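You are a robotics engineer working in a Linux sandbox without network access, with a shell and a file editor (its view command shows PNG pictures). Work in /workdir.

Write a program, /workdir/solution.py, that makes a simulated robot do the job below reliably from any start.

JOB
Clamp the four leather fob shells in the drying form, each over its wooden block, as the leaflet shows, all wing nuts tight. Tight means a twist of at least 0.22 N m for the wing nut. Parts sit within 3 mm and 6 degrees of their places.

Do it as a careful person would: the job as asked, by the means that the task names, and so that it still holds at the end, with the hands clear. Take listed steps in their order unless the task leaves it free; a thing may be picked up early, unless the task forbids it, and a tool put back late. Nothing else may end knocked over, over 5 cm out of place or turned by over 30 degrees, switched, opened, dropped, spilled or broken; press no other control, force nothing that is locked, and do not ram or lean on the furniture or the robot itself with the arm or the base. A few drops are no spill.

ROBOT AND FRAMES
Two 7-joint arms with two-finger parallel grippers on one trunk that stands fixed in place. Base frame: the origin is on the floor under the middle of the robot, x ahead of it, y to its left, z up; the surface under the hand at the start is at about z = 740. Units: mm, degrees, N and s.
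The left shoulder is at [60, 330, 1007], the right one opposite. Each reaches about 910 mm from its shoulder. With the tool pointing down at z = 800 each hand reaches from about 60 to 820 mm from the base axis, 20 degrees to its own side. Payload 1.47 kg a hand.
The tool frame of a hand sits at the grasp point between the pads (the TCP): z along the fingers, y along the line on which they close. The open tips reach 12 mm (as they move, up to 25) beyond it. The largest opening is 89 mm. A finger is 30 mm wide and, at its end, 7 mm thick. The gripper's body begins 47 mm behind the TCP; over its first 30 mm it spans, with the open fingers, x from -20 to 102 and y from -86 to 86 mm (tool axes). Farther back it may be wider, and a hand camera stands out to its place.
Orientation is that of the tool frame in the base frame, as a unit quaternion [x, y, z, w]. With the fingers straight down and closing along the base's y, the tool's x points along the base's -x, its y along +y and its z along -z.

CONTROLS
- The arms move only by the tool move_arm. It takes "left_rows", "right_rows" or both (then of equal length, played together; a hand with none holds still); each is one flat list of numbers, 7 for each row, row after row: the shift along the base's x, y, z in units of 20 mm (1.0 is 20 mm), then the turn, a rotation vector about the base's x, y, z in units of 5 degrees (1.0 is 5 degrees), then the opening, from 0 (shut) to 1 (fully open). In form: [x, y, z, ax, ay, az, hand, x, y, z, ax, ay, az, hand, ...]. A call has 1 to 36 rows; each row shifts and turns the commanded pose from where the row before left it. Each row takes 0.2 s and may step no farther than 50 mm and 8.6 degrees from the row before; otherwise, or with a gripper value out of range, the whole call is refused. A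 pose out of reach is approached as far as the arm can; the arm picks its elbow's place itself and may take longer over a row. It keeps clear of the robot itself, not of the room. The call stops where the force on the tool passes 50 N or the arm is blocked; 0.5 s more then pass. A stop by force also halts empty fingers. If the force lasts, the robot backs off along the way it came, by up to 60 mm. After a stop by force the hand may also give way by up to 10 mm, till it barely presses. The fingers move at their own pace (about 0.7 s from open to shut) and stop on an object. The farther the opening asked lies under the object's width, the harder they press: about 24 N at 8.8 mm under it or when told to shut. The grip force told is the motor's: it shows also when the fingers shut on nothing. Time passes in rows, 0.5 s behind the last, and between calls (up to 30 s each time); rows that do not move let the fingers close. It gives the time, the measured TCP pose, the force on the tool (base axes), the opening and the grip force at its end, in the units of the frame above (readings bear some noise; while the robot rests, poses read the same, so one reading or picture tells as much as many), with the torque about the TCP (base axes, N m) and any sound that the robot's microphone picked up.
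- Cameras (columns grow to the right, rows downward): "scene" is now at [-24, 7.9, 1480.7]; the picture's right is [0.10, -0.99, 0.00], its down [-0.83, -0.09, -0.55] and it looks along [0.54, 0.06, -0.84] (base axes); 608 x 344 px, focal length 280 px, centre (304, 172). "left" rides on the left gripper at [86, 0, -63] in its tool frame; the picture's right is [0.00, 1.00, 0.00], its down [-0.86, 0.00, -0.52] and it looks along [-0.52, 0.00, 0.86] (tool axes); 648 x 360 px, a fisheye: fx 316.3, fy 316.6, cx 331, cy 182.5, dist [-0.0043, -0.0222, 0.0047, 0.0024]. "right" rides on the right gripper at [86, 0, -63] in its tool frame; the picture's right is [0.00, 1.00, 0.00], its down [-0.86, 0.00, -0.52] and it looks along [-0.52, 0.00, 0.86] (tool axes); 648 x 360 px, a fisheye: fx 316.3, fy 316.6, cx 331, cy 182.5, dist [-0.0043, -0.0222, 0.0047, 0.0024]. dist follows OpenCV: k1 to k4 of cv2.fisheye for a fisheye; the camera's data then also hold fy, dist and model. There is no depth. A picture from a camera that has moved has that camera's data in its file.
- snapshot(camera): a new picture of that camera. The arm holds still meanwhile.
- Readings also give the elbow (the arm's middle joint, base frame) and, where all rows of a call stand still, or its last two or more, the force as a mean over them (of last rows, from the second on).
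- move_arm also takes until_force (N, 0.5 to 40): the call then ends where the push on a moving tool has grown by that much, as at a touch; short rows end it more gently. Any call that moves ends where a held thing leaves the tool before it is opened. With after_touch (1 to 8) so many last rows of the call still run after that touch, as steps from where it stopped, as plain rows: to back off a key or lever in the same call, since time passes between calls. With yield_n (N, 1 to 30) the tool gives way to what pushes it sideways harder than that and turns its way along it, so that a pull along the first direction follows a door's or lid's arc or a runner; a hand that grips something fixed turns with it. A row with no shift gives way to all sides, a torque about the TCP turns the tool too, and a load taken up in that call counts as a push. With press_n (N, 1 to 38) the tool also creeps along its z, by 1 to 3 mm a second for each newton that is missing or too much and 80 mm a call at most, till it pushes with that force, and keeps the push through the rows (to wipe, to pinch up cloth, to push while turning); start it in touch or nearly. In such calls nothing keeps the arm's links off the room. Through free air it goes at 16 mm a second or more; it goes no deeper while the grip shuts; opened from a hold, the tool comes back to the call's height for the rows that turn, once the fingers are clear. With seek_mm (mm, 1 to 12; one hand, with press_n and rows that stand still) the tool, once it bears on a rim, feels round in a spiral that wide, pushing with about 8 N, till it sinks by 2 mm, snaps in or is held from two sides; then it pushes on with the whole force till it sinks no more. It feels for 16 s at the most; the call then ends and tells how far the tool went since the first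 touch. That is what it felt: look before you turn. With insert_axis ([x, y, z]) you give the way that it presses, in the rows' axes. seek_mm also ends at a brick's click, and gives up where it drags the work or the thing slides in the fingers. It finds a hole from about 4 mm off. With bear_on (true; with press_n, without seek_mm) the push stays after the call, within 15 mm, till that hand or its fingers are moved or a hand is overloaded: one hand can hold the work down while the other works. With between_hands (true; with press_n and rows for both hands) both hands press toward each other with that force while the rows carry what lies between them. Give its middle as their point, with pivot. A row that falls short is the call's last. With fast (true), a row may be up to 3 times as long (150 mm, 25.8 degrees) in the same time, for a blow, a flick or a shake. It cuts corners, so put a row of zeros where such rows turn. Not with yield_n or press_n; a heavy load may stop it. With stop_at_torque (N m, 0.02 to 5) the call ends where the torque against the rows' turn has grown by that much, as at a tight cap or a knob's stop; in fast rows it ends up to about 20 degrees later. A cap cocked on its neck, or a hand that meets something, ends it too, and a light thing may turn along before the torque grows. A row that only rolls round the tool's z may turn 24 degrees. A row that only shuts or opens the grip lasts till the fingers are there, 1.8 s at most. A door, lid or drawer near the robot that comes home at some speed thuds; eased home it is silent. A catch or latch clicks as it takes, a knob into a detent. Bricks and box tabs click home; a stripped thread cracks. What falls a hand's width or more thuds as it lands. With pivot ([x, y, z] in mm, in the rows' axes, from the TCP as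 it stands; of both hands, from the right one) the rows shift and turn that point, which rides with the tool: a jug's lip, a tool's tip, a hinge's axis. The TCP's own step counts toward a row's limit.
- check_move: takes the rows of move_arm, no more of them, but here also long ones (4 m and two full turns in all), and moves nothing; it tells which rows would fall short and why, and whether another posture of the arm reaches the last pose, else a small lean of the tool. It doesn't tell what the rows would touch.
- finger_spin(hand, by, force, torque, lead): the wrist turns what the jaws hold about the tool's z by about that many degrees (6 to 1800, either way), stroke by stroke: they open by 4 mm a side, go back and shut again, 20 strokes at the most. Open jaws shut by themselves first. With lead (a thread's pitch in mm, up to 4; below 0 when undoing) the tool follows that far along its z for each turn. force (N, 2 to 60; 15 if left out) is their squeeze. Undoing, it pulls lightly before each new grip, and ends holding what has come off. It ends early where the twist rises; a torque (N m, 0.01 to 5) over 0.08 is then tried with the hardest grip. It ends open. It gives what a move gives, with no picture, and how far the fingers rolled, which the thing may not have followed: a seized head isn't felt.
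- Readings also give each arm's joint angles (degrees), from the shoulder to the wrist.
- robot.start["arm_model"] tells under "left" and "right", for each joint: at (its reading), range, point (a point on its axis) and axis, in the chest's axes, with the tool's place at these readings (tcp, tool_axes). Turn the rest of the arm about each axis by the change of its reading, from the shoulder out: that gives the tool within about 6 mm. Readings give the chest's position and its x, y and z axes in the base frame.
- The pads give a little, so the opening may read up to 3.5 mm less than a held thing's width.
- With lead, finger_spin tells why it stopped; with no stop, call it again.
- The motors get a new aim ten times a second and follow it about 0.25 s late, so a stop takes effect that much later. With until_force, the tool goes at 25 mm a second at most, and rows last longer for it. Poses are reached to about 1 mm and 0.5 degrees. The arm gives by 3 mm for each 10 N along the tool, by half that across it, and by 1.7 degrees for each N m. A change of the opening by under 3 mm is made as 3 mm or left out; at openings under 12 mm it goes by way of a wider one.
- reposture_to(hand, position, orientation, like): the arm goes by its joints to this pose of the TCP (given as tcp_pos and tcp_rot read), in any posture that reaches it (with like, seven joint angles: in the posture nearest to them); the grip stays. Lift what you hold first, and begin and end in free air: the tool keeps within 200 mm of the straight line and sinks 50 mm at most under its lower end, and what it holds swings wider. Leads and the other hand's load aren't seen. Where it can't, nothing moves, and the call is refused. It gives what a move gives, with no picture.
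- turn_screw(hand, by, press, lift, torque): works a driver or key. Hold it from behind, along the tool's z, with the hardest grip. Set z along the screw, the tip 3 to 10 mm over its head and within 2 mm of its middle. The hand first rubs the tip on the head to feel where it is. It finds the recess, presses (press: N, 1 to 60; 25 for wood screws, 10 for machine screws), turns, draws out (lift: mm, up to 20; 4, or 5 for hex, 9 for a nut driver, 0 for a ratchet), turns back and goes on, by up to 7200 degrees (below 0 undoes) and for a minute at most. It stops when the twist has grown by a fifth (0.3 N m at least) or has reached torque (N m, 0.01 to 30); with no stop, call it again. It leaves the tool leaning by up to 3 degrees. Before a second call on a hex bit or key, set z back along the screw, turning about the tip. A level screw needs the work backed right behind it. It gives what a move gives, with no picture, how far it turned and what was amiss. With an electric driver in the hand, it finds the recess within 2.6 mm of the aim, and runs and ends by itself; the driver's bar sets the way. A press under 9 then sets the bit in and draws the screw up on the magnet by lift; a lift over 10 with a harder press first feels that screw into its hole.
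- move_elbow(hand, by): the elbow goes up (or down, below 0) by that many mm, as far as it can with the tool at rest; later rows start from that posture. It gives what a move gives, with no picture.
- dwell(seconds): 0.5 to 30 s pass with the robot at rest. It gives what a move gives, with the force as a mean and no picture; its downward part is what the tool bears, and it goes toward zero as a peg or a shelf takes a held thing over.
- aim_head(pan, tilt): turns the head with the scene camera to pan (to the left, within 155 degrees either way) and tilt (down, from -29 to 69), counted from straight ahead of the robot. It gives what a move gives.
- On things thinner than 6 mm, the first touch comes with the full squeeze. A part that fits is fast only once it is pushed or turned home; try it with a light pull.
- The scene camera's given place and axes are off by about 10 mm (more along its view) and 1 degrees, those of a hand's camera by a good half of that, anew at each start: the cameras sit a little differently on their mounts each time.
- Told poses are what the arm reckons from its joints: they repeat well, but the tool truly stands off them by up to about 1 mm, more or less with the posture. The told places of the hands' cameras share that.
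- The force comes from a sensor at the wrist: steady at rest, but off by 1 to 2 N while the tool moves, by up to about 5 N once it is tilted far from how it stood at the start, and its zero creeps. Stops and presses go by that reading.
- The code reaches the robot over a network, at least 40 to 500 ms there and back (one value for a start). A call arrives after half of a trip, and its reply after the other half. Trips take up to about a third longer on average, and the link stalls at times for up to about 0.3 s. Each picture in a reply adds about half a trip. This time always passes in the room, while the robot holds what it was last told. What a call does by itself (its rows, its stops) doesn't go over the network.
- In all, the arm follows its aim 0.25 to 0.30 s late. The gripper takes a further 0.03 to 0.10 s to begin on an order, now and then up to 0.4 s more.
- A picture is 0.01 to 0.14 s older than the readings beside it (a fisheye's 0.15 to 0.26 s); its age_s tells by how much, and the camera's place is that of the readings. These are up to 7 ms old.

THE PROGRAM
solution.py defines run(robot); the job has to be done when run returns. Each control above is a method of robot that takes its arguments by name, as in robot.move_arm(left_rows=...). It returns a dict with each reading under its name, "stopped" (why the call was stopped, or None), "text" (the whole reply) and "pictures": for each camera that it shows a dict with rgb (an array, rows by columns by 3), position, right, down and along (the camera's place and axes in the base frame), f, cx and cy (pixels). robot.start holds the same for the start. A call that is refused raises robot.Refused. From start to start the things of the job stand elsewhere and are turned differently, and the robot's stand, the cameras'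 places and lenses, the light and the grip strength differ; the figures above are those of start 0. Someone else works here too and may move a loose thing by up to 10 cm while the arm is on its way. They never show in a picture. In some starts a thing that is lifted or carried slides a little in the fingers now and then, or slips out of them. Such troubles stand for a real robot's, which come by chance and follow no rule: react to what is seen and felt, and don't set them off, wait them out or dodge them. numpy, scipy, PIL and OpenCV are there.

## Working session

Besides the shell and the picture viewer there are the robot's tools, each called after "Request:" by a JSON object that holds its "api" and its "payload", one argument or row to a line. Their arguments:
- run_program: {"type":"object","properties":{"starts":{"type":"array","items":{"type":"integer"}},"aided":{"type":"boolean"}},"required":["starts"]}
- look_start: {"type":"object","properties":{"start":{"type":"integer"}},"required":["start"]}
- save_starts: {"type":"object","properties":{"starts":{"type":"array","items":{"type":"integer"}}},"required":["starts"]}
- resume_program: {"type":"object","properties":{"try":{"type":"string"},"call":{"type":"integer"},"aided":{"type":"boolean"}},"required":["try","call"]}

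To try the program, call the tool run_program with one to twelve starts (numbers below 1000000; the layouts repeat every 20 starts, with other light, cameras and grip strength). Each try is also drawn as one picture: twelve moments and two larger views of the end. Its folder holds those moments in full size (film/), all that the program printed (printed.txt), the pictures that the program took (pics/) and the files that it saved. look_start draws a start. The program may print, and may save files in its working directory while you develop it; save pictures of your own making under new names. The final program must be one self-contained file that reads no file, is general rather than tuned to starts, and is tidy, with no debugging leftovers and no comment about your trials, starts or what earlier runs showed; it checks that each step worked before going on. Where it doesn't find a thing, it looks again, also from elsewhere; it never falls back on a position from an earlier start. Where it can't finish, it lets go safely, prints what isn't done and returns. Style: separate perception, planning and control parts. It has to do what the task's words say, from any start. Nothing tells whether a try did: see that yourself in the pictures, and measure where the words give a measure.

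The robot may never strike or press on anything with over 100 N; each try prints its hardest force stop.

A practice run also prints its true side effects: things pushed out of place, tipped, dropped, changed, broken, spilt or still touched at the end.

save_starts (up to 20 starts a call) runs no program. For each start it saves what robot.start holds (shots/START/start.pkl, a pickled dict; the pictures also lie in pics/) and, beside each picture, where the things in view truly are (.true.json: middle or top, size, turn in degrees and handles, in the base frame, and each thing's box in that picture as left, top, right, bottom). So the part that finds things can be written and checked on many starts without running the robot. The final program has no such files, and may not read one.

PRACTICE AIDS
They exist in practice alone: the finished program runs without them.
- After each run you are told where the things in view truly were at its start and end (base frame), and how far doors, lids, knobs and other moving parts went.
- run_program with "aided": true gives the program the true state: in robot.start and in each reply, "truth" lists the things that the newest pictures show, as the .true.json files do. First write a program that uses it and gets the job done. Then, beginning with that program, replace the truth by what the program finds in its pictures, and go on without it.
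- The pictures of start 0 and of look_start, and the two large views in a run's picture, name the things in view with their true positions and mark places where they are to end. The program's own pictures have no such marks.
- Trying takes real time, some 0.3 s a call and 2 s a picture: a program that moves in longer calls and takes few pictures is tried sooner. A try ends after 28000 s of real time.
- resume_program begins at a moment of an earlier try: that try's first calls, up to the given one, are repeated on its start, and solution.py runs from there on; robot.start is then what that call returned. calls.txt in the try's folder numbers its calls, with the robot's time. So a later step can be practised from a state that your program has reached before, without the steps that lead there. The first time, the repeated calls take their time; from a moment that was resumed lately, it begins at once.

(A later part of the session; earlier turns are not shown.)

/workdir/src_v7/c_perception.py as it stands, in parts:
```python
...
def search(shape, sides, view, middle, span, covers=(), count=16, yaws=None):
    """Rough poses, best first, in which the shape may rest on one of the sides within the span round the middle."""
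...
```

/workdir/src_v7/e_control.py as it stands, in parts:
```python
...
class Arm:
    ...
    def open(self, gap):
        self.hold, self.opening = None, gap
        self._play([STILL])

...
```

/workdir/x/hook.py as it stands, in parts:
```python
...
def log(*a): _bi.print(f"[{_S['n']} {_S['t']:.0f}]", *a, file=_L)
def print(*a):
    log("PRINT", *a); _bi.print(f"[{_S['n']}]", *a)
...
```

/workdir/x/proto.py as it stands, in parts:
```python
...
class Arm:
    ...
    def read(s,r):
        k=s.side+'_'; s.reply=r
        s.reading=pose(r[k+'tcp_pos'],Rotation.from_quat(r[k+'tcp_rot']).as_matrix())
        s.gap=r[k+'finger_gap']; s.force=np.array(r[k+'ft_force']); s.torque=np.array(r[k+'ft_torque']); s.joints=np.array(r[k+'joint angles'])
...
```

```bash
cd /workdir; grep -v "   \. " runs/022_start1014/log.txt | sed -n '/\[17[01] /,$p' | cut -c1-250 | head -120
```

```text
[171 312] SETBACK in follow the square block slipped out of the fingers
[171 312] PRINT Trying again, as the square block slipped out of the fingers.
[171 312] == recover square block [-45. -34.] real 469
[173 315] == survey [556.7 621.6 853.4]
[175 317] spot square block [589. 667. 748.] t178 m0.98; square block [519. 498. 759.] t85 m0.53
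[175 317] == examine square block [-45. -34.] real 475
[175 317] grasp left [588.7 667.4 763.5] tw 105 ln 0 cr 3.3 w 52.0/68 cost 127.0 det 2
[178 322] miss [ 1.   0.7  0.4 -0.2  0.2  0.1]
[179 322] identify square block c[588.7 667.4 747.6] yaw 47.5 tilt 178.5 q0.99 d0.98 v1.00 -> square block c[587.3 667.6 748.8] yaw 47.0 tilt 178.4 q0.86 d0.95 v1.00 
[179 322] grasp left [587.5 667.8 764.7] tw -76 ln 1 cr 2.3 w 52.0/68 cost 127.3 det 2
[179 322] == take real 481
[185 336] == put_down square block [-45. -34.] real 494
[189 349] miss [ 1.2  1.1  0.2  0.3  0.3 -0.1]
[192 354] == examine square block [-45. -34.] real 521
[192 354] grasp left [390.7 665.5 763.7] tw 119 ln 0 cr 0.0 w 52.0/68 cost 64.8 det 1
[196 358] identify square block c[396.1 664.  757.1] yaw -105.6 tilt 90.0 q1.00 d1.00 v1.00 -> square block c[371.2 673.  748.8] yaw 63.5 tilt 178.9 q0.76 d0.95 v1.00 
[196 358] grasp left [379.6 669.1 769.3] tw -73 ln 30 cr 0.0 w 52.0/68 cost 85.5 det 1
[196 358] == take real 527
[202 373] == put_down square block [-45. -34.] real 538
[205 383] miss [-0.1  1.4  0.3 -0.2  0.1  0.1]
[208 387] == examine square block [-45. -34.] real 555
[208 387] grasp left [483.5 658.7 763.7] tw -100 ln 0 cr 0.0 w 52.0/68 cost 65.5 det 1
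[211 396] miss [-1.   0.2  0.4 -0.1  0.6  0.1]
[214 398] identify square block c[480.9 663.6 757.1] yaw -151.7 tilt 90.0 q1.00 d1.00 v1.00 -> square block c[473.5 677.7 747.3] yaw 29.3 tilt 179.3 q0.88 d0.97 v1.00 
[214 398] grasp left [478.2 669.7 767.8] tw -100 ln 30 cr 0.0 w 52.0/68 cost 83.8 det 1
[214 398] == take real 565
[218 407] == put_down square block [-45. -34.] real 573
[224 422] == examine square block [-45. -34.] real 590
[224 422] grasp left [482.7 658.3 763.7] tw -99 ln 0 cr 0.0 w 52.0/68 cost 65.5 det 1
[231 433] identify square block c[480.  663.3 757.1] yaw -151.5 tilt 90.0 q1.00 d1.00 v1.00 -> square block c[480.9 661.1 757.6] yaw -151.3 tilt 89.8 q0.95 d0.96 v1.00 
[231 433] grasp left [483.6 656.2 764.2] tw -99 ln 0 cr 0.0 w 52.0/68 cost 63.5 det 1
[231 433] == take real 600
[235 441] == put_down square block [-45. -34.] real 606
[239 448] == examine square block [-45. -34.] real 615
[239 448] grasp left [564.3 580.6 768.6] tw 10 ln 0 cr 0.0 w 33.0/49 cost 1.3 det 0
[243 452] identify square block c[564.3 580.6 747.6] yaw -143.2 tilt 0.0 q1.00 d1.00 v1.00 -> square block c[550.3 598.  745.8] yaw 41.2 tilt 179.0 q0.90 d0.96 v1.00 
[243 452] grasp left [556.6 591.2 766.3] tw -77 ln 30 cr 0.0 w 52.0/68 cost 87.6 det 1
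[243 452] == take real 622
[245 459] miss [-0.4  1.  -0.7 -0.1 -0.4  0.1]
[248 464] miss [1.  0.7 1.7 0.  0.  0. ]
[248 464] == put_down square block [-45. -34.] real 631
[252 475] miss [-0.3 -1.5 -0.6 -0.1  0.6  0.3]
[255 479] == examine square block [-45. -34.] real 649
[255 479] grasp left [522.5 658.5 763.7] tw -119 ln 0 cr 0.0 w 52.0/68 cost 66.1 det 1
[259 489] miss [ 1.2  1.2  0.9 -0.3  0.1  0.1]
[262 490] identify square block c[521.9 664.1 757.1] yaw -174.0 tilt 90.0 q1.00 d1.00 v1.00 -> square block c[520.  679.5 746.4] yaw 6.9 tilt 179.7 q0.95 d0.97 v1.00 
[262 490] grasp left [521.1 670.3 767. ] tw -120 ln 30 cr 0.0 w 52.0/68 cost 85.1 det 1
[262 490] == take real 661
[266 500] == put_down square block [-45. -34.] real 669
[270 511] miss [-1.  -0.5 -0.6  0.3  0.1  0.1]
[273 516] == examine square block [-45. -34.] real 690
[273 516] grasp left [521.7 627.4 763.7] tw 59 ln 0 cr 0.0 w 52.0/68 cost 63.3 det 1
[274 518] miss [-1.2 -0.4 -1.2  0.   0.  -0.1]
[277 520] identify square block c[521.9 621.9 757.1] yaw -177.8 tilt 90.0 q1.00 d1.00 v1.00 -> square block c[521.3 637.9 748.4] yaw 1.7 tilt 177.6 q0.80 d0.86 v1.00 
[277 520] grasp left [521.3 637.9 764.1] tw 58 ln 0 cr 0.0 w 52.0/68 cost 123.2 det 2
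[277 520] == take real 697
[278 524] miss [ 1.  -0.4  0.1  0.  -0.2 -0.1]
[281 529] == put_down square block [-45. -34.] real 705
[287 539] == examine square block [-45. -34.] real 718
[287 539] grasp left [390.7 665.8 763.8] tw 120 ln 0 cr 0.0 w 52.0/68 cost 64.6 det 1
[290 544] miss [ 0.5  0.2  0.9  0.1 -0.1 -0.4]
[291 544] identify square block c[396.1 664.4 757.1] yaw 75.2 tilt 90.0 q1.00 d1.00 v1.00 -> square block c[382.8 667.1 747.9] yaw 75.0 tilt 178.7 q0.93 d0.97 v1.00 
[291 544] grasp left [391.8 664.9 768.2] tw -60 ln 30 cr 0.0 w 52.0/68 cost 85.6 det 1
[291 544] == take real 725
[297 559] == put_down square block [-45. -34.] real 738
[304 574] == examine square block [-45. -34.] real 757
[304 574] grasp left [482.4 659.2 763.7] tw -100 ln 0 cr 0.0 w 52.0/68 cost 65.5 det 1
[307 583] miss [ 0.3  0.9 -0.6  0.   0.6  0.2]
[310 584] identify square block c[479.8 664.2 757.1] yaw -151.6 tilt 90.0 q1.00 d1.00 v1.00 -> square block c[472.9 676.6 748.2] yaw 29.4 tilt 178.5 q0.83 d0.94 v1.00 
[310 584] grasp left [477.5 668.6 768.5] tw -100 ln 30 cr 0.0 w 52.0/68 cost 83.5 det 1
[310 584] == take real 767
[314 593] miss [-1.   0.8 -0.1  0.   0.   0. ]
[314 593] == put_down square block [-45. -34.] real 775
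[320 608] == examine square block [-45. -34.] real 796
[320 608] grasp left [482.9 659.3 763.8] tw -100 ln 0 cr 0.0 w 52.0/68 cost 65.5 det 1
[324 618] miss [ 0.5  0.4  0.9 -0.2  0.3 -0.4]
[327 619] identify square block c[480.2 664.2 757.2] yaw -151.8 tilt 90.0 q1.00 d1.00 v1.00 -> square block c[470.5 680.9 748.1] yaw 28.2 tilt 178.8 q0.81 d0.94 v1.00 
[327 619] grasp left [474.9 672.7 768.4] tw -101 ln 30 cr 0.0 w 52.0/68 cost 83.5 det 1
[327 619] == take real 808
[331 628] == put_down square block [-45. -34.] real 816
[337 642] == examine square block [-45. -34.] real 838
[337 642] grasp left [523.  658.6 763.7] tw -119 ln 0 cr 0.0 w 52.0/68 cost 66.1 det 1
[341 652] miss [-1.6  1.  -1.3  0.   0.1  0.1]
[344 653] identify square block c[522.4 664.2 757.1] yaw -173.9 tilt 90.0 q1.00 d1.00 v1.00 -> square block c[521.3 677.6 749.3] yaw 4.8 tilt 177.2 q0.70 d0.85 v1.00 
[344 653] grasp left [521.5 668.3 769.5] tw -121 ln 30 cr 0.0 w 52.0/68 cost 84.3 det 1
[344 653] == take real 850
[348 663] == put_down square block [-45. -34.] real 860
[352 674] miss [-0.7  1.  -1.   0.1  0.1  0.5]
[355 679] == examine square block [-45. -34.] real 884
[355 679] grasp left [522.6 658.4 763.7] tw -120 ln 0 cr 0.0 w 52.0/68 cost 66.1 det 1
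[359 688] miss [-0.9  0.6 -0.7  0.1  0.2 -0.3]
[362 690] identify square block c[522.  664.  757.1] yaw -174.2 tilt 90.0 q1.00 d1.00 v1.00 -> square block c[521.7 678.2 747.8] yaw 3.8 tilt 179.1 q0.85 d0.92 v1.00 
[362 690] grasp left [522.1 668.9 768.3] tw -122 ln 30 cr 0.0 w 52.0/68 cost 84.4 det 1
[362 690] == take real 897
[366 699] == put_down square block [-45. -34.] real 906
[370 710] miss [ 1.2 -0.6  0.   0.2 -0.   0.2]
[373 715] miss [0.9 0.5 0.2 0.  0.  0. ]
[373 715] == examine square block [-45. -34.] real 930
[373 715] grasp left [482.9 658.3 763.7] tw -99 ln 0 cr 0.0 w 52.0/68 cost 65.5 det 1
[379 725] identify square block c[480.3 663.2 757.1] yaw -151.7 tilt 90.0 q1.00 d1.00 v1.00 -> square block c[473.1 677.4 747.6] yaw 27.5 tilt 179.1 q0.89 d0.98 v1.00 
[379 725] grasp left [477.4 669.2 768.1] tw -102 ln 30 cr 0.0 w 52.0/68 cost 83.6 det 1
[379 725] == take real 942
[384 735] == put_down square block [-45. -34.] real 951
[391 751] PRINT Stopping, as one square block could not be fitted.
[391 751] == withdraw real 975
[393 756] PRINT Not done: 1 of 4 blocks not fitted.
[393 756] PRINT Not done: 4 of 4 shells not fitted.
[393 756] PRINT Not done: 1 of 1 frame not fitted.
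[393 756] PRINT Not done: 4 of 4 washers not fitted.
[393 756] PRINT Not done: 4 of 4 wing nuts not fitted.
[393 756] PRINT Not done: 4 of 4 wing nuts not tightened.
[393 756] END real 979.1576371192932
```

```bash
cd /workdir; grep -v "   \. " runs/022_start149/log.txt | sed -n '/\[7[23][0-9] /,$p' | cut -c1-230 | head -190
```

```text
[720 1191] identify washer c[508.5 -42.4 771.5] yaw -80.7 tilt 30.4 q0.89 d0.80 v0.55 -> washer c[508.4 -43.2 771.3] yaw 16.9 tilt 4.9 q0.84 d0.80 v0.49 
[720 1191] home True washer [-0.2 -0.4  0.7  4.3 -2.3 10.8] m0.69 
[720 1191] == install washer [-108.   45.] real 1846
[722 1196] form True [-0.4 -0.3 -0.6 -0.1] [542.3  68.3 755. ] yaw -84.1 tilt 0.0 q0.96 v0.82
[722 1196] home True washer [ 0.   0.5 -0.4  0.1  0.3 -1.7] m0.67 
[722 1196] home True washer [-0.3  0.2 -0.1 -0.  -0.1 -0.5] m0.61 
[722 1196] home True washer [ 0.1 -0.3 -0.2  0.2  0.1 -0.1] m0.53 
[722 1196] home True washer [-0.  -0.4 -0.2  0.  -0.2 -0.7] m0.71 
[722 1196] == install wing nut [108.  45.] real 1850
[722 1196] == examine wing nut [108.  45.] real 1850
[722 1196] grasp left [ 349.2 -114.6  764.5] tw 48 ln 0 cr 0.0 w 38.1/54 cost 64.3 det 1
[725 1204] miss [-0.1  1.3 -0.1 -0.2 -0.2 -0.3]
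[728 1205] identify wing nut c[ 340.5 -113.3  747.9] yaw -98.6 tilt 90.5 q0.90 d0.80 v1.00 -> wing nut c[ 339.9 -112.9  748.7] yaw -98.4 tilt 92.8 q0.71 d0.80 v1.00 
[728 1205] grasp left [ 348.8 -114.2  765.3] tw 49 ln 0 cr 0.0 w 38.0/54 cost 60.4 det 1
[728 1205] == take real 1862
[732 1214] == put_down wing nut [108.  45.] real 1870
[733 1218] miss [-0.6  0.9 -0.5 -0.   0.3  0.1]
[736 1222] == examine wing nut [108.  45.] real 1880
[736 1222] grasp left [395.9 -92.5 772.6] tw 60 ln 0 cr 0.0 w 38.0/54 cost 0.5 det 0
[741 1228] identify wing nut c[395.9 -92.5 751.4] yaw -81.4 tilt 0.0 q1.00 d1.00 v1.00 -> wing nut c[386.8 -93.6 750.3] yaw 96.7 tilt 2.5 q0.74 d0.80 v1.00 
[741 1228] grasp left [387.7 -93.7 771.5] tw 59 ln 3 cr 0.0 w 38.0/54 cost 0.4 det 0
[741 1228] == take real 1887
[745 1235] == insert wing nut [108.  45.] real 1894
[746 1237] INJECT drop wing nut [548.  -51.7 799.3]
[749 1241] SETBACK in insert the wing nut slipped out of the fingers
[749 1241] PRINT Trying again, as the wing nut slipped out of the fingers.
[749 1241] == recover wing nut [108.  45.] real 1903
[753 1245] form True [ 0.7 -0.2  1.3 -0.4] [542.9  68.1 756.3] yaw -84.5 tilt 0.0 q0.98 v0.84
[753 1245] == survey [548.  -52.8 896. ]
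[757 1251] spot 
[757 1251] spot wing nut [500. -43. 767.] t123 m0.61; wing nut [607. -34. 772.] t123 m0.60; wing nut [567. -29. 777.] t119 m0.51
[757 1251] == examine wing nut [108.  45.] real 1914
[757 1251] grasp right [ 460.7 -260.5  776.8] tw -5 ln 5 cr 0.0 w 38.0/54 cost 7.5 det 0
[762 1260] miss [-0.   1.4 -0.3  0.2 -0.1  0.1]
[763 1260] identify wing nut c[ 460.9 -258.7  755.7] yaw 94.9 tilt 5.0 q0.87 d0.80 v1.00 -> wing nut c[ 461.7 -259.1  756.8] yaw 94.9 tilt 1.1 q0.74 d0.80 v1.00 
[763 1260] grasp right [ 462.1 -259.   778.1] tw -5 ln 1 cr 0.0 w 38.0/54 cost 1.4 det 0
[763 1260] == take real 1926
[767 1269] == insert wing nut [108.  45.] real 1934
[769 1272] held [ 0.2 -0.1  0.5  0.1  0.9  0.2] q0.70 d0.80 v0.83 [588.8 -42.  816.3] 
[769 1272] form True [-1.5  0.4 -1.2  0.4] [541.5  68.5 755.1] yaw -84.1 tilt 0.0 q0.94 v0.65
[769 1272] stud [ 1.   1.2 -0. ] q0.68 v1.00
[772 1275] held [ 0.2  0.  -0.4 -0.2  0.3 -0.1] q0.68 d0.80 v0.82 [598.2 -34.3 790.6] 
[772 1275] lower True [-0.  -1.2  0.3 -0.  -0.3  0.1]
[775 1278] form True [ 0.1 -0.5 -0.3  0.1] [541.6  67.9 754.8] yaw -84.1 tilt 0.0 q0.95 v0.73
[775 1278] home True wing nut [-0.5  0.6 -0.  -0.5 -0.3 30.2] m0.58 
[775 1278] == install wing nut [-108.  -45.] real 1965
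[775 1278] == examine wing nut [-108.  -45.] real 1965
[775 1278] grasp right [ 398.8 -259.9  775.5] tw -20 ln 4 cr 0.0 w 38.0/54 cost 2.6 det 0
[779 1283] identify wing nut c[ 397.6 -259.1  754.3] yaw 82.2 tilt 4.0 q0.87 d0.80 v1.00 -> wing nut c[ 398.  -258.9  757.1] yaw 82.9 tilt 1.3 q0.76 d0.80 v1.00 
[779 1283] grasp right [ 398.4 -258.8  778.3] tw -19 ln 1 cr 0.0 w 38.0/54 cost 3.2 det 0
[779 1283] == take real 1974
[783 1292] miss [ 0.6 -0.7  0.4  0.   0.   0. ]
[783 1292] == insert wing nut [-108.  -45.] real 1982
[784 1295] INJECT drop wing nut [468.3 121.8 800.9]
[787 1299] SETBACK in insert the wing nut slipped out of the fingers
[787 1299] PRINT Trying again, as the wing nut slipped out of the fingers.
[787 1299] == recover wing nut [-108.  -45.] real 1991
[791 1303] form True [ 0.7  0.5  0.3 -0. ] [542.2  68.5 755.2] yaw -84.1 tilt 0.0 q0.97 v0.85
[791 1303] == survey [469.7 122.2 897.9]
[794 1307] spot wing nut [427.  87. 744.] t90 m0.76; wing nut [441. 105. 755.] t91 m0.48
[794 1307] spot wing nut [581. 182. 775.] t111 m0.57; wing nut [484. 179. 764.] t116 m0.53; wing nut [434. 101. 773.] t83 m0.49
[794 1307] == examine wing nut [-108.  -45.] real 2001
[794 1307] grasp right [418.4  88.4 760.3] tw 121 ln 0 cr 2.1 w 37.8/54 cost 64.4 det 1
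[799 1315] identify wing nut c[427.1  86.9 743.7] yaw 80.3 tilt 89.9 q0.82 d0.80 v1.00 -> wing nut c[428.9  88.7 747. ] yaw 80.1 tilt 90.8 q0.74 d0.80 v1.00 
[799 1315] grasp right [420.2  90.2 763.6] tw 121 ln 0 cr 0.0 w 37.7/54 cost 61.3 det 1
[799 1315] == take real 2009
[803 1322] == put_down wing nut [-108.  -45.] real 2016
[805 1329] miss [-0.4  0.1  0.6  0.6 -0.3 -0.2]
[808 1333] == examine wing nut [-108.  -45.] real 2028
[808 1333] grasp right [ 689.9 -218.   772.6] tw -115 ln 0 cr 0.0 w 38.0/54 cost 3.0 det 0
[816 1348] identify wing nut c[ 689.9 -218.   751.4] yaw -14.9 tilt 0.0 q1.00 d1.00 v1.00 -> wing nut c[ 690.7 -227.3  751.5] yaw 173.2 tilt 1.2 q0.81 d0.80 v1.00 
[816 1348] grasp right [ 690.6 -227.8  772.7] tw -106 ln 1 cr 0.0 w 38.0/54 cost 0.7 det 0
[816 1348] == take real 2040
[817 1352] miss [-0.8 -0.3 -0.5 -0.2 -0.3  0.2]
[820 1356] == insert wing nut [-108.  -45.] real 2046
[823 1361] held [-0.5 -0.1  1.   0.4  0.  -0. ] q0.82 d0.80 v0.82 [479.  180.3 814.2] 
[823 1361] form True [0.9 0.6 0.3 0.1] [543.1  69.1 755.5] yaw -84.0 tilt 0.0 q0.90 v0.29
[823 1361] stud [ 0.8 -0.2 -0. ] q0.70 v1.00
[826 1364] held [-0.4 -0.1  0.   0.1 -0.8 -0.2] q0.79 d0.80 v0.82 [487.4 172.7 791.1] 
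[826 1364] lower True [-0.6  1.2  0.5  0.4  0.4  0.4]
[829 1367] form True [ 0.1  0.8  0.5 -0. ] [543.3  69.9 756. ] yaw -84.1 tilt 0.0 q0.93 v0.32
[829 1367] home True wing nut [ -0.5   0.1   0.2  -0.8   0.6 -59.8] m0.79 
[829 1367] == install wing nut [108. -45.] real 2074
[829 1367] == examine wing nut [108. -45.] real 2074
[829 1367] grasp right [505.3 -49.  787.3] tw -80 ln 30 cr 30.6 w 38.3/54 cost 115.0 det 1
[833 1371] identify wing nut c[500.  -42.7 767. ] yaw -137.9 tilt 123.5 q0.66 d0.80 v0.89 -> None 
[833 1371] == survey [500.  -42.7 767. ]
[835 1375] spot 
[835 1375] spot wing nut [598. -45. 782.] t103 m0.58; wing nut [500. -44. 772.] t91 m0.57; wing nut [578. -37. 778.] t83 m0.50
[835 1375] == examine wing nut [108. -45.] real 2085
[835 1375] grasp right [602.9 -40.9 787.7] tw -140 ln 30 cr 146.6 w 37.9/54 cost 231.1 det 1
[837 1378] bias [0.01, -0.3, 0.12, 0.07, -0.04, -0.22]
[839 1380] bias [-0.34, 0.26, 0.17, -0.12, 0.01, 0.19]
[839 1380] identify wing nut c[606.9 -33.7 771.8] yaw 157.9 tilt 123.1 q0.66 d0.80 v0.84 -> wing nut c[598.6 -33.  779.3] yaw 108.3 tilt 179.7 q0.57 d0.80 v1.00 
[839 1380] grasp right [598.6 -33.  793. ] tw -11 ln 0 cr 1.8 w 38.0/54 cost 122.9 det 2
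[839 1380] == take real 2091
[844 1391] == put_down wing nut [108. -45.] real 2116
[851 1404] == examine wing nut [108. -45.] real 2131
[851 1404] grasp right [ 694.2 -309.3  765.1] tw -60 ln 0 cr 0.0 w 38.0/54 cost 60.0 det 1
[854 1408] miss [ 0.6 -0.9  0.5 -0.  -0.  -0.1]
[855 1408] identify wing nut c[ 689.5 -301.9  748.7] yaw 32.3 tilt 90.0 q1.00 d1.00 v1.00 -> wing nut c[ 667.5 -283.4  747.6] yaw 32.7 tilt 90.5 q0.77 d0.80 v1.00 
[855 1408] grasp right [ 662.8 -276.   764.2] tw 118 ln 0 cr 0.0 w 37.6/54 cost 62.8 det 1
[855 1408] == take real 2136
[859 1418] miss [-0.8  0.4 -0.6  0.2 -0.1  0. ]
[862 1423] == put_down wing nut [108. -45.] real 2147
[867 1437] miss [-1.4  1.2 -0.6 -0.1  0.1  0.2]
[870 1441] == examine wing nut [108. -45.] real 2168
[870 1441] grasp right [ 398.3 -373.7  763.8] tw -21 ln 0 cr 0.0 w 38.1/54 cost 189.7 det 3
[872 1446] miss [-1.   0.4 -0.  -0.1  0.2 -0.3]
[875 1448] identify wing nut c[ 390.5 -369.5  747.4] yaw 61.9 tilt 89.9 q0.91 d0.80 v1.00 -> wing nut c[ 390.9 -369.4  749.2] yaw 62.6 tilt 91.2 q0.67 d0.80 v1.00 
[875 1448] grasp right [ 398.7 -373.5  765.9] tw -20 ln 0 cr 0.0 w 38.1/54 cost 188.2 det 3
[875 1448] == take real 2176
[879 1456] == put_down wing nut [108. -45.] real 2183
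[883 1463] == examine wing nut [108. -45.] real 2192
[883 1463] grasp right [ 645.4 -209.5  765.1] tw 99 ln 0 cr 0.0 w 38.1/54 cost 62.1 det 1
[888 1471] identify wing nut c[ 648.5 -217.8  748.6] yaw 20.8 tilt 90.0 q1.00 d1.00 v1.00 -> wing nut c[ 646.7 -219.2  747.5] yaw 20.6 tilt 92.4 q0.73 d0.80 v1.00 
[888 1471] grasp right [ 643.6 -210.8  764.2] tw 99 ln 0 cr 0.0 w 37.7/54 cost 60.2 det 1
[888 1471] == take real 2201
[892 1479] == put_down wing nut [108. -45.] real 2208
[894 1483] SETBACK in follow the right arm was stopped in row 10 (right hand): the arm was blocked (forearm on something outside); the commanded pose is now the measured one
[901 1499] == examine wing nut [108. -45.] real 2234
[901 1499] grasp right [ 689.7 -217.5  772.6] tw -115 ln 0 cr 0.0 w 38.0/54 cost 2.7 det 0
[907 1512] miss [-1.1 -0.8  0.5 -0.3  0.3  0.1]
[910 1514] identify wing nut c[ 689.7 -217.5  751.4] yaw -14.9 tilt 0.0 q1.00 d1.00 v1.00 -> wing nut c[ 693.9 -229.9  751. ] yaw 163.9 tilt 0.2 q0.68 d0.80 v1.00 
[910 1514] grasp right [ 694.  -229.9  772.2] tw -115 ln 0 cr 0.0 w 38.0/54 cost 0.5 det 0
[910 1514] == take real 2247
[914 1521] == insert wing nut [108. -45.] real 2253
[915 1523] INJECT drop wing nut [ 666.2 -200.8  800.8]
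[917 1525] miss [-0.1 -0.2 -1.1  0.   0.   0. ]
[918 1526] SETBACK in insert the wing nut slipped out of the fingers
[918 1526] PRINT Trying again, as the wing nut slipped out of the fingers.
[918 1526] == recover wing nut [108. -45.] real 2259
[920 1529] == survey [ 666.3 -202.   897.3]
[921 1531] miss [-0.5 -1.1  0.3 -0.   0.5 -0.3]
[922 1531] spot wing nut [ 665. -221.  744.] t102 m0.83
[922 1531] == examine wing nut [108. -45.] real 2263
[922 1531] grasp right [ 662.2 -230.   760.8] tw -114 ln 0 cr 1.5 w 38.2/54 cost 62.0 det 1
[923 1533] miss [ 0.9  0.9 -0.3 -0.  -0.1  0.1]
[926 1534] identify wing nut c[ 664.5 -220.9  743.9] yaw 165.1 tilt 101.8 q0.90 d0.80 v1.00 -> wing nut c[ 665.2 -222.3  748. ] yaw 167.4 tilt 88.9 q0.63 d0.80 v1.00 
[926 1534] grasp right [ 663.2 -231.   764.3] tw -112 ln 0 cr 0.0 w 37.7/54 cost 60.4 det 1
[926 1534] == take real 2269
[930 1542] == put_down wing nut [108. -45.] real 2276
[932 1547] miss [-0.5 -0.3 -1.2 -0.1 -0.4  0.1]
[935 1552] == examine wing nut [108. -45.] real 2288
[935 1552] grasp right [ 731.7 -344.   772.6] tw -74 ln 0 cr 0.0 w 38.0/54 cost 1.1 det 0
[939 1556] bias [-0.06, -0.18, 0.41, -0.14, -0.08, -0.14]
[939 1556] identify wing nut c[ 731.7 -344.   751.4] yaw -165.2 tilt 0.0 q1.00 d1.00 v1.00 -> wing nut c[ 728.2 -338.9  749.9] yaw -162.3 tilt 2.2 q0.78 d0.80 v1.00 
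[939 1556] grasp right [ 728.8 -339.5  771.1] tw -71 ln 2 cr 0.0 w 38.0/54 cost 1.3 det 0
[939 1556] == take real 2294
[940 1559] miss [-0.1  0.5 -1.2  0.4  0.1  0.2]
[943 1563] == insert wing nut [108. -45.] real 2301
[945 1566] bias [-0.03, -0.14, -0.43, 0.16, 0.03, 0.13]
[945 1566] held [-0.2 -0.2 -1.1  0.7  0.8  0.1] q0.83 d0.80 v0.83 [501.9 -31.8 817.2] 
[945 1566] form True [-3.2  0.3 -0.8 -0.8] [540.1  70.2 755.1] yaw -84.8 tilt 0.0 q0.93 v0.57
[945 1566] stud [ 0.4 -1.  -0. ] q0.70 v1.00
[948 1570] miss [-0.1 -0.9  0.6 -0.2  0.2 -0.2]
[952 1578] held [ 0.1  0.1 -0.6 -0.3 -1.4  0.3] q0.85 d0.80 v0.82 [505.4 -43.1 790.8] 
[952 1578] lower True [-0.1 -0.4  0.4  1.   0.5 -0.5]
[955 1581] form True [ 0.2 -0.5  0.1 -0. ] [540.3  69.6 755.3] yaw -84.9 tilt 0.0 q0.91 v0.59
[955 1581] home True wing nut [  0.6   0.3  -0.   -0.7   0.2 -60.2] m0.80 
[955 1581] == install wing nut [-108.   45.] real 2409
[955 1581] == examine wing nut [-108.   45.] real 2409
[955 1581] grasp right [ 648.7 -427.   776.7] tw -96 ln 25 cr 0.0 w 38.0/54 cost 15.2 det 0
[959 1586] identify wing nut c[ 648.4 -428.2  751.4] yaw 165.0 tilt 0.0 q1.00 d1.00 v1.00 -> wing nut c[ 648.8 -415.7  750.7] yaw 169.8 tilt 1.9 q0.75 d0.80 v1.00 
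[959 1586] grasp right [ 648.7 -415.4  776. ] tw -92 ln 23 cr 0.0 w 38.0/54 cost 15.0 det 0
[959 1586] == take real 2417
[963 1594] == insert wing nut [-108.   45.] real 2425
[965 1599] miss [ 1.   0.6 -0.1  0.  -0.   0.1]
[966 1599] bias [0.4, -0.1, -0.81, -0.15, 0.15, -0.01]
[966 1599] held [ 0.5 -0.   0.6 -0.5  1.5  0.1] q0.53 d0.80 v0.85 [563.2 179.5 814.3] 
[966 1599] form True [ 1.  -1.  -0.6  0. ] [541.2  68.7 754.7] yaw -84.9 tilt 0.0 q0.89 v0.60
[966 1599] stud [ 0.1 -0.7  0. ] q0.69 v1.00
[971 1604] bias [-0.21, -0.14, 0.62, 0.18, -0.15, -0.05]
[971 1604] held [ 0.5 -0.  -0.3  0.1  0.6 -0.7] q0.61 d0.80 v0.85 [576.4 179.6 790.5] 
[971 1604] lower True [ 0.1 -0.   0.7 -0.5 -0.9  0.4]
[974 1607] form True [-0.   0.1  1.2  0. ] [541.2  68.8 755.9] yaw -84.9 tilt 0.0 q0.89 v0.57
[974 1607] home True wing nut [ 0.5 -0.1 -0.6  0.5  0.   0.1] m0.67 
[974 1607] PRINT The shells are clamped and all wing nuts are tight.
[974 1607] == withdraw real 2462
[975 1610] miss [-0.5  0.4  1.  -0.1 -0.   0.1]
[976 1612] PRINT Not done: 4 of 4 wing nuts not tightened.
[976 1612] END real 2466.343956708908
```

```bash
cd /workdir; grep -A9 "== put_down square" runs/022_start1014/log.txt | grep -E "until_force|== put" | cut -c1-150; echo; grep -B1 -A1 "blocked" runs/022_*/log.txt | cut -c1-300; python3 t60.py 2>&1 | tail -30
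```

```text
[151 268] == put_down square block [-45. -34.] real 422
[157 284]    . move_arm l 6 {'until_force': 3} [530.8 645.  783.2] tw 82.1 ln 53.8 gap 32.4 F [-0.1, 0.0, 0.5] T [0.01, -0.03, -0.02] q [  4  46 -25  
[169 306] == put_down square block [-45. -34.] real 461
[185 336] == put_down square block [-45. -34.] real 494
[190 351]    . move_arm l 6 {'until_force': 3} [409.7 660.  765.9] tw 121.1 ln 71.5 gap 51.6 F [-0.2, 0.2, 0.6] T [0.0, -0.09, 0.02] q [-17  66 -11  6
[202 373] == put_down square block [-45. -34.] real 538
[206 385]    . move_arm l 6 {'until_force': 3} [489.  647.7 769. ] tw 81.9 ln 50.7 gap 51.6 F [-0.1, -0.2, 0.3] T [0.03, -0.03, -0.01] q [ -3  40 -19 
[218 407] == put_down square block [-45. -34.] real 573
[222 419]    . move_arm l 6 {'until_force': 3} [488.4 646.5 770.2] tw 82.1 ln 49.5 gap 51.6 F [0.1, -0.2, -0.2] T [0.1, -0.01, -0.02] q [-22  38   3 1
[235 441] == put_down square block [-45. -34.] real 606
[237 445]    . move_arm l 6 {'until_force': 3} [568.4 574.1 766.7] tw -78.9 ln 20.0 gap 51.6 F [-0.3, -0.2, 0.2] T [0.06, -0.03, -0.01] q [-32  39  16
[248 464] == put_down square block [-45. -34.] real 631
[253 477]    . move_arm l 6 {'until_force': 3} [523.1 645.6 768.9] tw 61.9 ln 49.7 gap 51.6 F [0.0, 0.1, 0.2] T [0.05, -0.05, -0.01] q [ -4  36 -19 11
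[266 500] == put_down square block [-45. -34.] real 669
[271 513]    . move_arm l 6 {'until_force': 3} [521.9 605.6 770.1] tw 61.6 ln 45.0 gap 51.6 F [0.1, 0.0, 0.4] T [0.02, -0.02, -0.01] q [ -3  31 -17 12
[281 529] == put_down square block [-45. -34.] real 705
[285 537]    . move_arm l 6 {'until_force': 3} [409.7 660.4 762.6] tw 121.7 ln 67.5 gap 51.3 F [-0.3, 0.1, 0.7] T [0.06, -0.05, -0.04] q [-16  64 -14 
[297 559] == put_down square block [-45. -34.] real 738
[302 572]    . move_arm l 6 {'until_force': 3} [488.2 647.8 768. ] tw 82.0 ln 51.3 gap 51.6 F [-0.4, 0.1, 0.4] T [0.02, -0.06, -0.04] q [-10  39 -11 1
[314 593] == put_down square block [-45. -34.] real 775
[318 605]    . move_arm l 6 {'until_force': 3} [487.8 648.3 771.2] tw 81.6 ln 48.4 gap 51.6 F [-0.3, 0.2, 0.2] T [0.04, -0.05, -0.02] q [-29  38  11 1
[331 628] == put_down square block [-45. -34.] real 816
[335 639]    . move_arm l 6 {'until_force': 3} [523.6 645.9 771.1] tw 62.0 ln 48.9 gap 51.6 F [-0.3, 0.0, 0.5] T [0.04, -0.06, -0.06] q [  1  36 -24 1
[348 663] == put_down square block [-45. -34.] real 860
[353 676]    . move_arm l 7 {'until_force': 3} [523.  645.5 772.2] tw 61.6 ln 48.0 gap 51.6 F [-0.3, -0.2, 0.3] T [0.04, -0.01, -0.02] q [  3  36 -27 
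[366 699] == put_down square block [-45. -34.] real 906
[371 712]    . move_arm l 6 {'until_force': 3} [488.1 647.3 769.3] tw 81.9 ln 49.7 gap 51.6 F [0.0, 0.2, 0.7] T [0.02, 0.0, -0.02] q [-20  38   0 106 
[384 735] == put_down square block [-45. -34.] real 951
[389 748]    . move_arm l 6 {'until_force': 3} [452.7 651.7 767.4] tw 102.3 ln 54.2 gap 51.6 F [-0.1, -0.1, 0.3] T [0.04, -0.04, -0.04] q [-34  48  17

runs/022_start149/log.txt-[892 1479] == put_down wing nut [108. -45.] real 2208
runs/022_start149/log.txt:[893 1482]    . move_arm r 12  [ 685.6 -226.6  790. ] tw 82.5 ln 59.7 gap 37.1 F [-0.3, -0.5, 0.2] T [-0.06, -0.02, 0.0] q [ -36   65   42   78   24   61 -116] el [ 310 -465 1096] sw 90 stopped in row 10 (right hand): the arm was blocked (forearm on something outside); the 
runs/022_start149/log.txt-[894 1483]    . move_elbo r 0 {'hand': 'right', 'by': 150} [ 686.4 -228.4  790.6] tw 82.6 ln 59.6 gap 36.8 F [-0.1, -0.6, -0.1] T [-0.02, 0.0, 0.02] q [ -20   58   18   76   47   70 -126] el [ 323 -409 1122] sw 32 
runs/022_start149/log.txt:[894 1483] SETBACK in follow the right arm was stopped in row 10 (right hand): the arm was blocked (forearm on something outside); the commanded pose is now the measured one
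runs/022_start149/log.txt-[895 1486]    . move_arm r 11  [ 572.6 -246.7  930.5] tw 82.4 ln 0.3 gap 36.5 F [0.3, 0.6, -0.6] T [-0.09, 0.07, 0.03] q [  6  11   3 109   0  59 -82] el [ 167 -316 1284] sw 3 
017_start151 elbow y min [-472. -446. -434. -430.] left max 482.0 F>5 []
017_start154 elbow y min [-414. -412. -412. -411.] left max 403.0 F>5 []
       33 r survey [ 544.1 -355.   754.2] [ 543.9 -366.1  965.8] sw -9.0 -> [ 451.9 -398.8  972.8] sw 88.0 [  13. -412. 1289.]  the arm was blocked (forearm on something outside
       35 r survey [ 544.1 -355.   754.2] [ 452.3 -399.7  973.1] sw 66.0 -> [ 407.5 -412.6  974.5] sw 85.0 [ -16. -401. 1286.]  the arm was blocked (forearm on something outside
       270 r examine washer [-108.  -45.] [ 485.3 -286.2  933. ] sw 20.0 -> [ 418.8 -388.1  967.1] sw 91.0 [   1. -412. 1287.]  the arm was blocked (forearm on something outside
       630 r examine wing nut [-108.   45.] [ 445.7 -151.   871.9] sw 7.0 -> [ 430.6 -241.6  908.2] sw 58.0 [  31. -414. 1291.]  the arm was blocked (forearm on something outside
       632 r examine wing nut [-108.   45.] [ 430.7 -241.5  908.2] sw 29.0 -> [ 422.7 -284.7  924.3] sw 54.0 [ -15. -411. 1283.]  the arm was blocked (forearm on something outside
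       816 r wring wing nut [-108.  -45.] [653.8 -17.3 856.1] sw -44.0 -> [ 419.2 -383.9  967.5] sw 81.0 [   0. -403. 1289.] : the arm was blocked; the commanded pose is now t
021_start1005 elbow y min [-476. -430. -430. -427.] left max 423.0 F>5 []
021_start1014 elbow y min [-417. -414. -408. -394.] left max 447.0 F>5 []
       32 r survey [ 546.6 -357.8  754. ] [ 544.9 -368.6  965.1] sw -18.0 -> [ 480.6 -364.3  971.3] sw 87.0 [  46. -417. 1291.]  the arm was blocked (forearm on something outside
       34 r survey [ 546.6 -357.8  754. ] [ 481.1 -365.4  971.8] sw 64.0 -> [ 451.7 -358.8  969.3] sw 79.0 [  21. -408. 1292.]  the arm was blocked (forearm on something outside
021_start1017 elbow y min [-421. -415. -399. -391.] left max 415.0 F>5 []
021_start1019 elbow y min [-458. -454. -387. -384.] left max 396.0 F>5 []
021_start1034 elbow y min [-423. -418. -414. -413.] left max 420.0 F>5 []
       45 r survey [ 543.9 -358.1  754.9] [ 543.9 -367.8  965.4] sw -12.0 -> [ 449.4 -355.3  969.9] sw 80.0 [  20. -409. 1291.] : the arm was blocked (forearm on something outsid
       608 r examine wing nut [-108.   45.] [469.6 120.6 814.8] sw -39.0 -> [ 432.9 -166.8  912.5] sw 71.0 [  53. -418. 1291.]  the arm was blocked (forearm on something outside
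       610 r examine wing nut [-108.   45.] [ 432.9 -166.7  912.4] sw 45.0 -> [ 428.4 -206.3  925.9] sw 69.0 [  22. -423. 1287.]  the arm was blocked (forearm on something outside
       612 r examine wing nut [-108.   45.] [ 428.8 -207.1  926.2] sw 38.0 -> [ 410.5 -329.1  965.8] sw 79.0 [ -15. -411. 1284.]  the arm was blocked (forearm on something outside
       728 r screw wing nut [-108.  -45.] [654.8 -16.8 852.3] sw -46.0 -> [ 415.1 -345.   972.8] sw 82.0 [  -1. -410. 1287.] : the arm was blocked; the commanded pose is now t
021_start1052 elbow y min [-417. -395. -378. -376.] left max 400.0 F>5 []
021_start1053 elbow y min [-397. -397. -393. -391.] left max 376.0 F>5 []
021_start141 elbow y min [-465. -465. -462. -457.] left max 512.0 F>5 []
021_start142 elbow y min [-368. -353. -330. -324.] left max 552.0 F>5 []
021_start143 elbow y min [-468. -438. -428. -422.] left max 382.0 F>5 []
       403 r examine wing nut [-108.  -45.] [ 422.8 -130.3  873.6] sw 9.0 -> [ 415.3 -258.   932.3] sw 112.0 [   7. -468. 1265.]  the arm was blocked (forearm on something outside
021_start149 elbow y min [-485. -469. -412. -402.] left max 412.0 F>5 [(444, np.float64(11.5), 'take'), (445, np.float64(17.6), 'take'), (446, np.float64(25.2), 'take'), (451, np.float64(10.8), 'take'), (453, np.float64(7.4), 'take')]
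       434 r examine washer [-108.   45.] [419.5 -47.8 905.6] sw -49.0 -> [ 411.1 -194.5  936.8] sw 157.0 [ 102. -485. 1258.]  the arm was blocked (forearm on something outside
       436 r examine washer [-108.   45.] [ 410.9 -194.3  937. ] sw 67.0 -> [ 405.2 -311.   958.4] sw 133.0 [  -3. -469. 1263.]  the arm was blocked; the commanded pose is now th
021_start205 elbow y min [-410. -405. -395. -367.] left max 414.0 F>5 []
```

```bash
cd /workdir; for s in 138 124 134 123 142 149; do echo "=== $s"; grep -v "   \. " runs/022_start$s/log.txt | grep -B3 -A6 -E "== drag" | cut -c1-220; done | head -120
```

```text
=== 138
=== 124
=== 134
=== 123
=== 142
[630 1030] grasp right [405.1  86.8 794.8] tw 39 ln 0 cr 1.4 w 24.2/40 cost 61.5 det 1
[634 1034] identify washer c[405.1  86.8 780.6] yaw 179.0 tilt 62.2 q0.70 d0.80 v1.00 -> washer c[406.4  91.7 769.9] yaw 17.2 tilt 2.9 q0.77 d0.44 v1.00 
[634 1034] grasp right [406.4  91.7 796.9] tw 39 ln 0 cr 2.4 DRAG [ 0. 20.  0.]
[634 1034] == drag real 1692
[638 1044] miss [ 0.7 -0.4  1.5 -0.2 -0.  -0. ]
[638 1044] == examine washer [-108.   45.] real 1752
[638 1044] grasp right [405.2 109.  794.8] tw 25 ln 16 cr 2.4 w 24.2/40 cost 16.6 det 0
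[642 1046] identify washer c[406.4 111.7 769.9] yaw 17.2 tilt 2.9 q0.77 d0.44 v1.00 -> washer c[405.3  92.8 768.6] yaw 24.3 tilt 1.3 q0.84 d0.49 v1.00 
[642 1046] grasp right [404.1  92.9 793.6] tw -57 ln 19 cr 4.6 w 24.2/40 cost 19.5 det 0
[642 1046] == take real 1758
=== 149
[76 161] miss [-0.1 -0.9 -0.4  0.2 -0.2 -0.2]
[77 161] identify oval block c[524.6 217.8 748.1] yaw 168.4 tilt 11.1 q0.90 d0.86 v0.83 -> oval block c[524.8 219.3 746.9] yaw 169.7 tilt 179.6 q0.70 d0.94 v1.00 
[77 161] grasp left [524.8 219.3 778.5] tw -2 ln 0 cr 8.9 DRAG [-8.3 30.9  0. ]
[77 161] == drag real 311
[78 166] miss [-0.2  0.6  1.3 -0.5  0.   0.3]
[81 173] miss [ 1.9 -1.8  3.  -0.  -0.1 -0.5]
[81 173] == examine oval block [ 44. -34.] real 327
[81 173] grasp left [531.3 247.7 769.1] tw -0 ln 30 cr 8.9 w 34.8/51 cost 94.1 det 1
[82 174] miss [-0.4 -0.4 -0.8  0.1  0.1  0.1]
[85 176] identify oval block c[516.5 250.3 746.9] yaw 169.7 tilt 179.6 q0.70 d0.94 v1.00 -> oval block c[519.2 244.5 748.2] yaw 170.3 tilt 178.7 q0.74 d0.95 v1.00 
```

```bash
cd /workdir; cat > t67.py <<'EOF'
"""Put-downs: tilt before, grasp lean, release lean, tilt found afterwards."""
import re,glob,collections
R=collections.defaultdict(list)
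for d in sorted(glob.glob('runs/0[12][0-9]_start*')):
    try: L=open(d+'/log.txt').read().split('\n')
    except: continue
    ident=None; gl=None; pend=None
    for i,l in enumerate(L):
        m=re.search(r'identify (.*?) c\[.*-> (.*?) c\[([^]]*)\] yaw (\S+) tilt (\S+)',l)
        if m:
            if pend: R[pend[0]].append((d[5:],pend[1],pend[2],pend[3],pend[4],float(m[5]) if m[2]==pend[0] else None)); pend=None
            ident=(m[2],float(m[5]))
        m=re.search(r'\] grasp \S+ \[[^]]*\] tw \S+ ln (\S+)',l)
        if m: gl=float(m[1])
        m=re.search(r'\[(\d+) \d+\] == put_down',l)
        if m and ident:
            for k in L[i+1:i+25]:
                if '==' in k: break
                mm=re.search(r"until_force': 3.* ln (\S+)",k)
                if mm: pend=(ident[0],int(m[1]),ident[1],gl,float(mm[1])); break
for k,v in R.items():
    print(k,len(v))
    if k=='wing nut':
        c=collections.Counter((round(x[2]/30)*30,round(x[3]/15)*15,round(x[4]/10)*10,None if x[5] is None else round(x[5]/30)*30) for x in v)
        for kk in sorted(c,key=str): print('   ',kk,c[kk])
    else:
        for x in v:
            if x[2]>30 and not x[0].endswith('022_start1014'): print('   ',x)
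EOF
python3 t67.py
```

```text
wing nut 122
    (0, 0, 0, 0) 1
    (120, 0, 30, 90) 6
    (120, 30, 60, 0) 2
    (180, 0, 70, 90) 1
    (90, 0, 0, 90) 11
    (90, 0, 60, 0) 55
    (90, 0, 60, 180) 1
    (90, 0, 60, 90) 7
    (90, 0, 60, None) 1
    (90, 0, 70, 0) 27
    (90, 0, 70, 90) 1
    (90, 15, 60, 0) 2
    (90, 15, 70, 0) 2
    (90, 15, 70, 90) 1
    (90, 30, 0, 120) 2
    (90, 30, 40, 0) 2
washer 8
    ('021_start1052', 336, 62.6, 0.0, 19.5, 59.2)
    ('022_start149', 550, 88.5, 0.0, 20.2, 1.0)
oval block 22
    ('015_start117', 74, 169.5, 30.0, 69.6, 1.8)
    ('017_start150', 122, 163.7, 34.0, 76.9, 0.4)
    ('021_start142', 151, 170.7, 31.0, 44.5, 177.2)
    ('021_start142', 164, 177.2, 0.0, 67.3, 178.9)
    ('021_start142', 184, 178.9, 30.0, 46.0, 178.4)
    ('021_start142', 200, 178.4, 30.0, 46.5, 177.9)
    ('021_start142', 216, 177.9, 2.0, 0.2, 179.1)
    ('021_start142', 228, 179.1, 30.0, 50.2, 179.3)
    ('021_start142', 243, 179.3, 1.0, 0.1, 179.7)
    ('021_start142', 256, 179.7, 30.0, 44.7, 179.0)
    ('021_start142', 274, 179.0, 30.0, 50.5, 178.4)
    ('021_start142', 289, 178.4, 30.0, 51.6, 178.1)
    ('021_start142', 303, 178.1, 1.0, 0.2, 179.1)
    ('021_start142', 316, 179.1, 30.0, 54.8, 176.9)
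    ('021_start142', 331, 176.9, 3.0, 0.3, 178.7)
    ('021_start142', 343, 178.7, 30.0, 49.2, 178.0)
    ('022_start149', 104, 178.3, 1.0, 68.5, 8.6)
    ('022_start149', 198, 178.9, 30.0, 43.9, 179.0)
    ('022_start149', 215, 179.0, 1.0, 70.8, 179.3)
    ('022_start149', 237, 179.3, 30.0, 54.5, 90.0)
    ('022_start149', 250, 90.0, 0.0, 37.6, 1.7)
square shell 2
oval shell 1
square block 13
```

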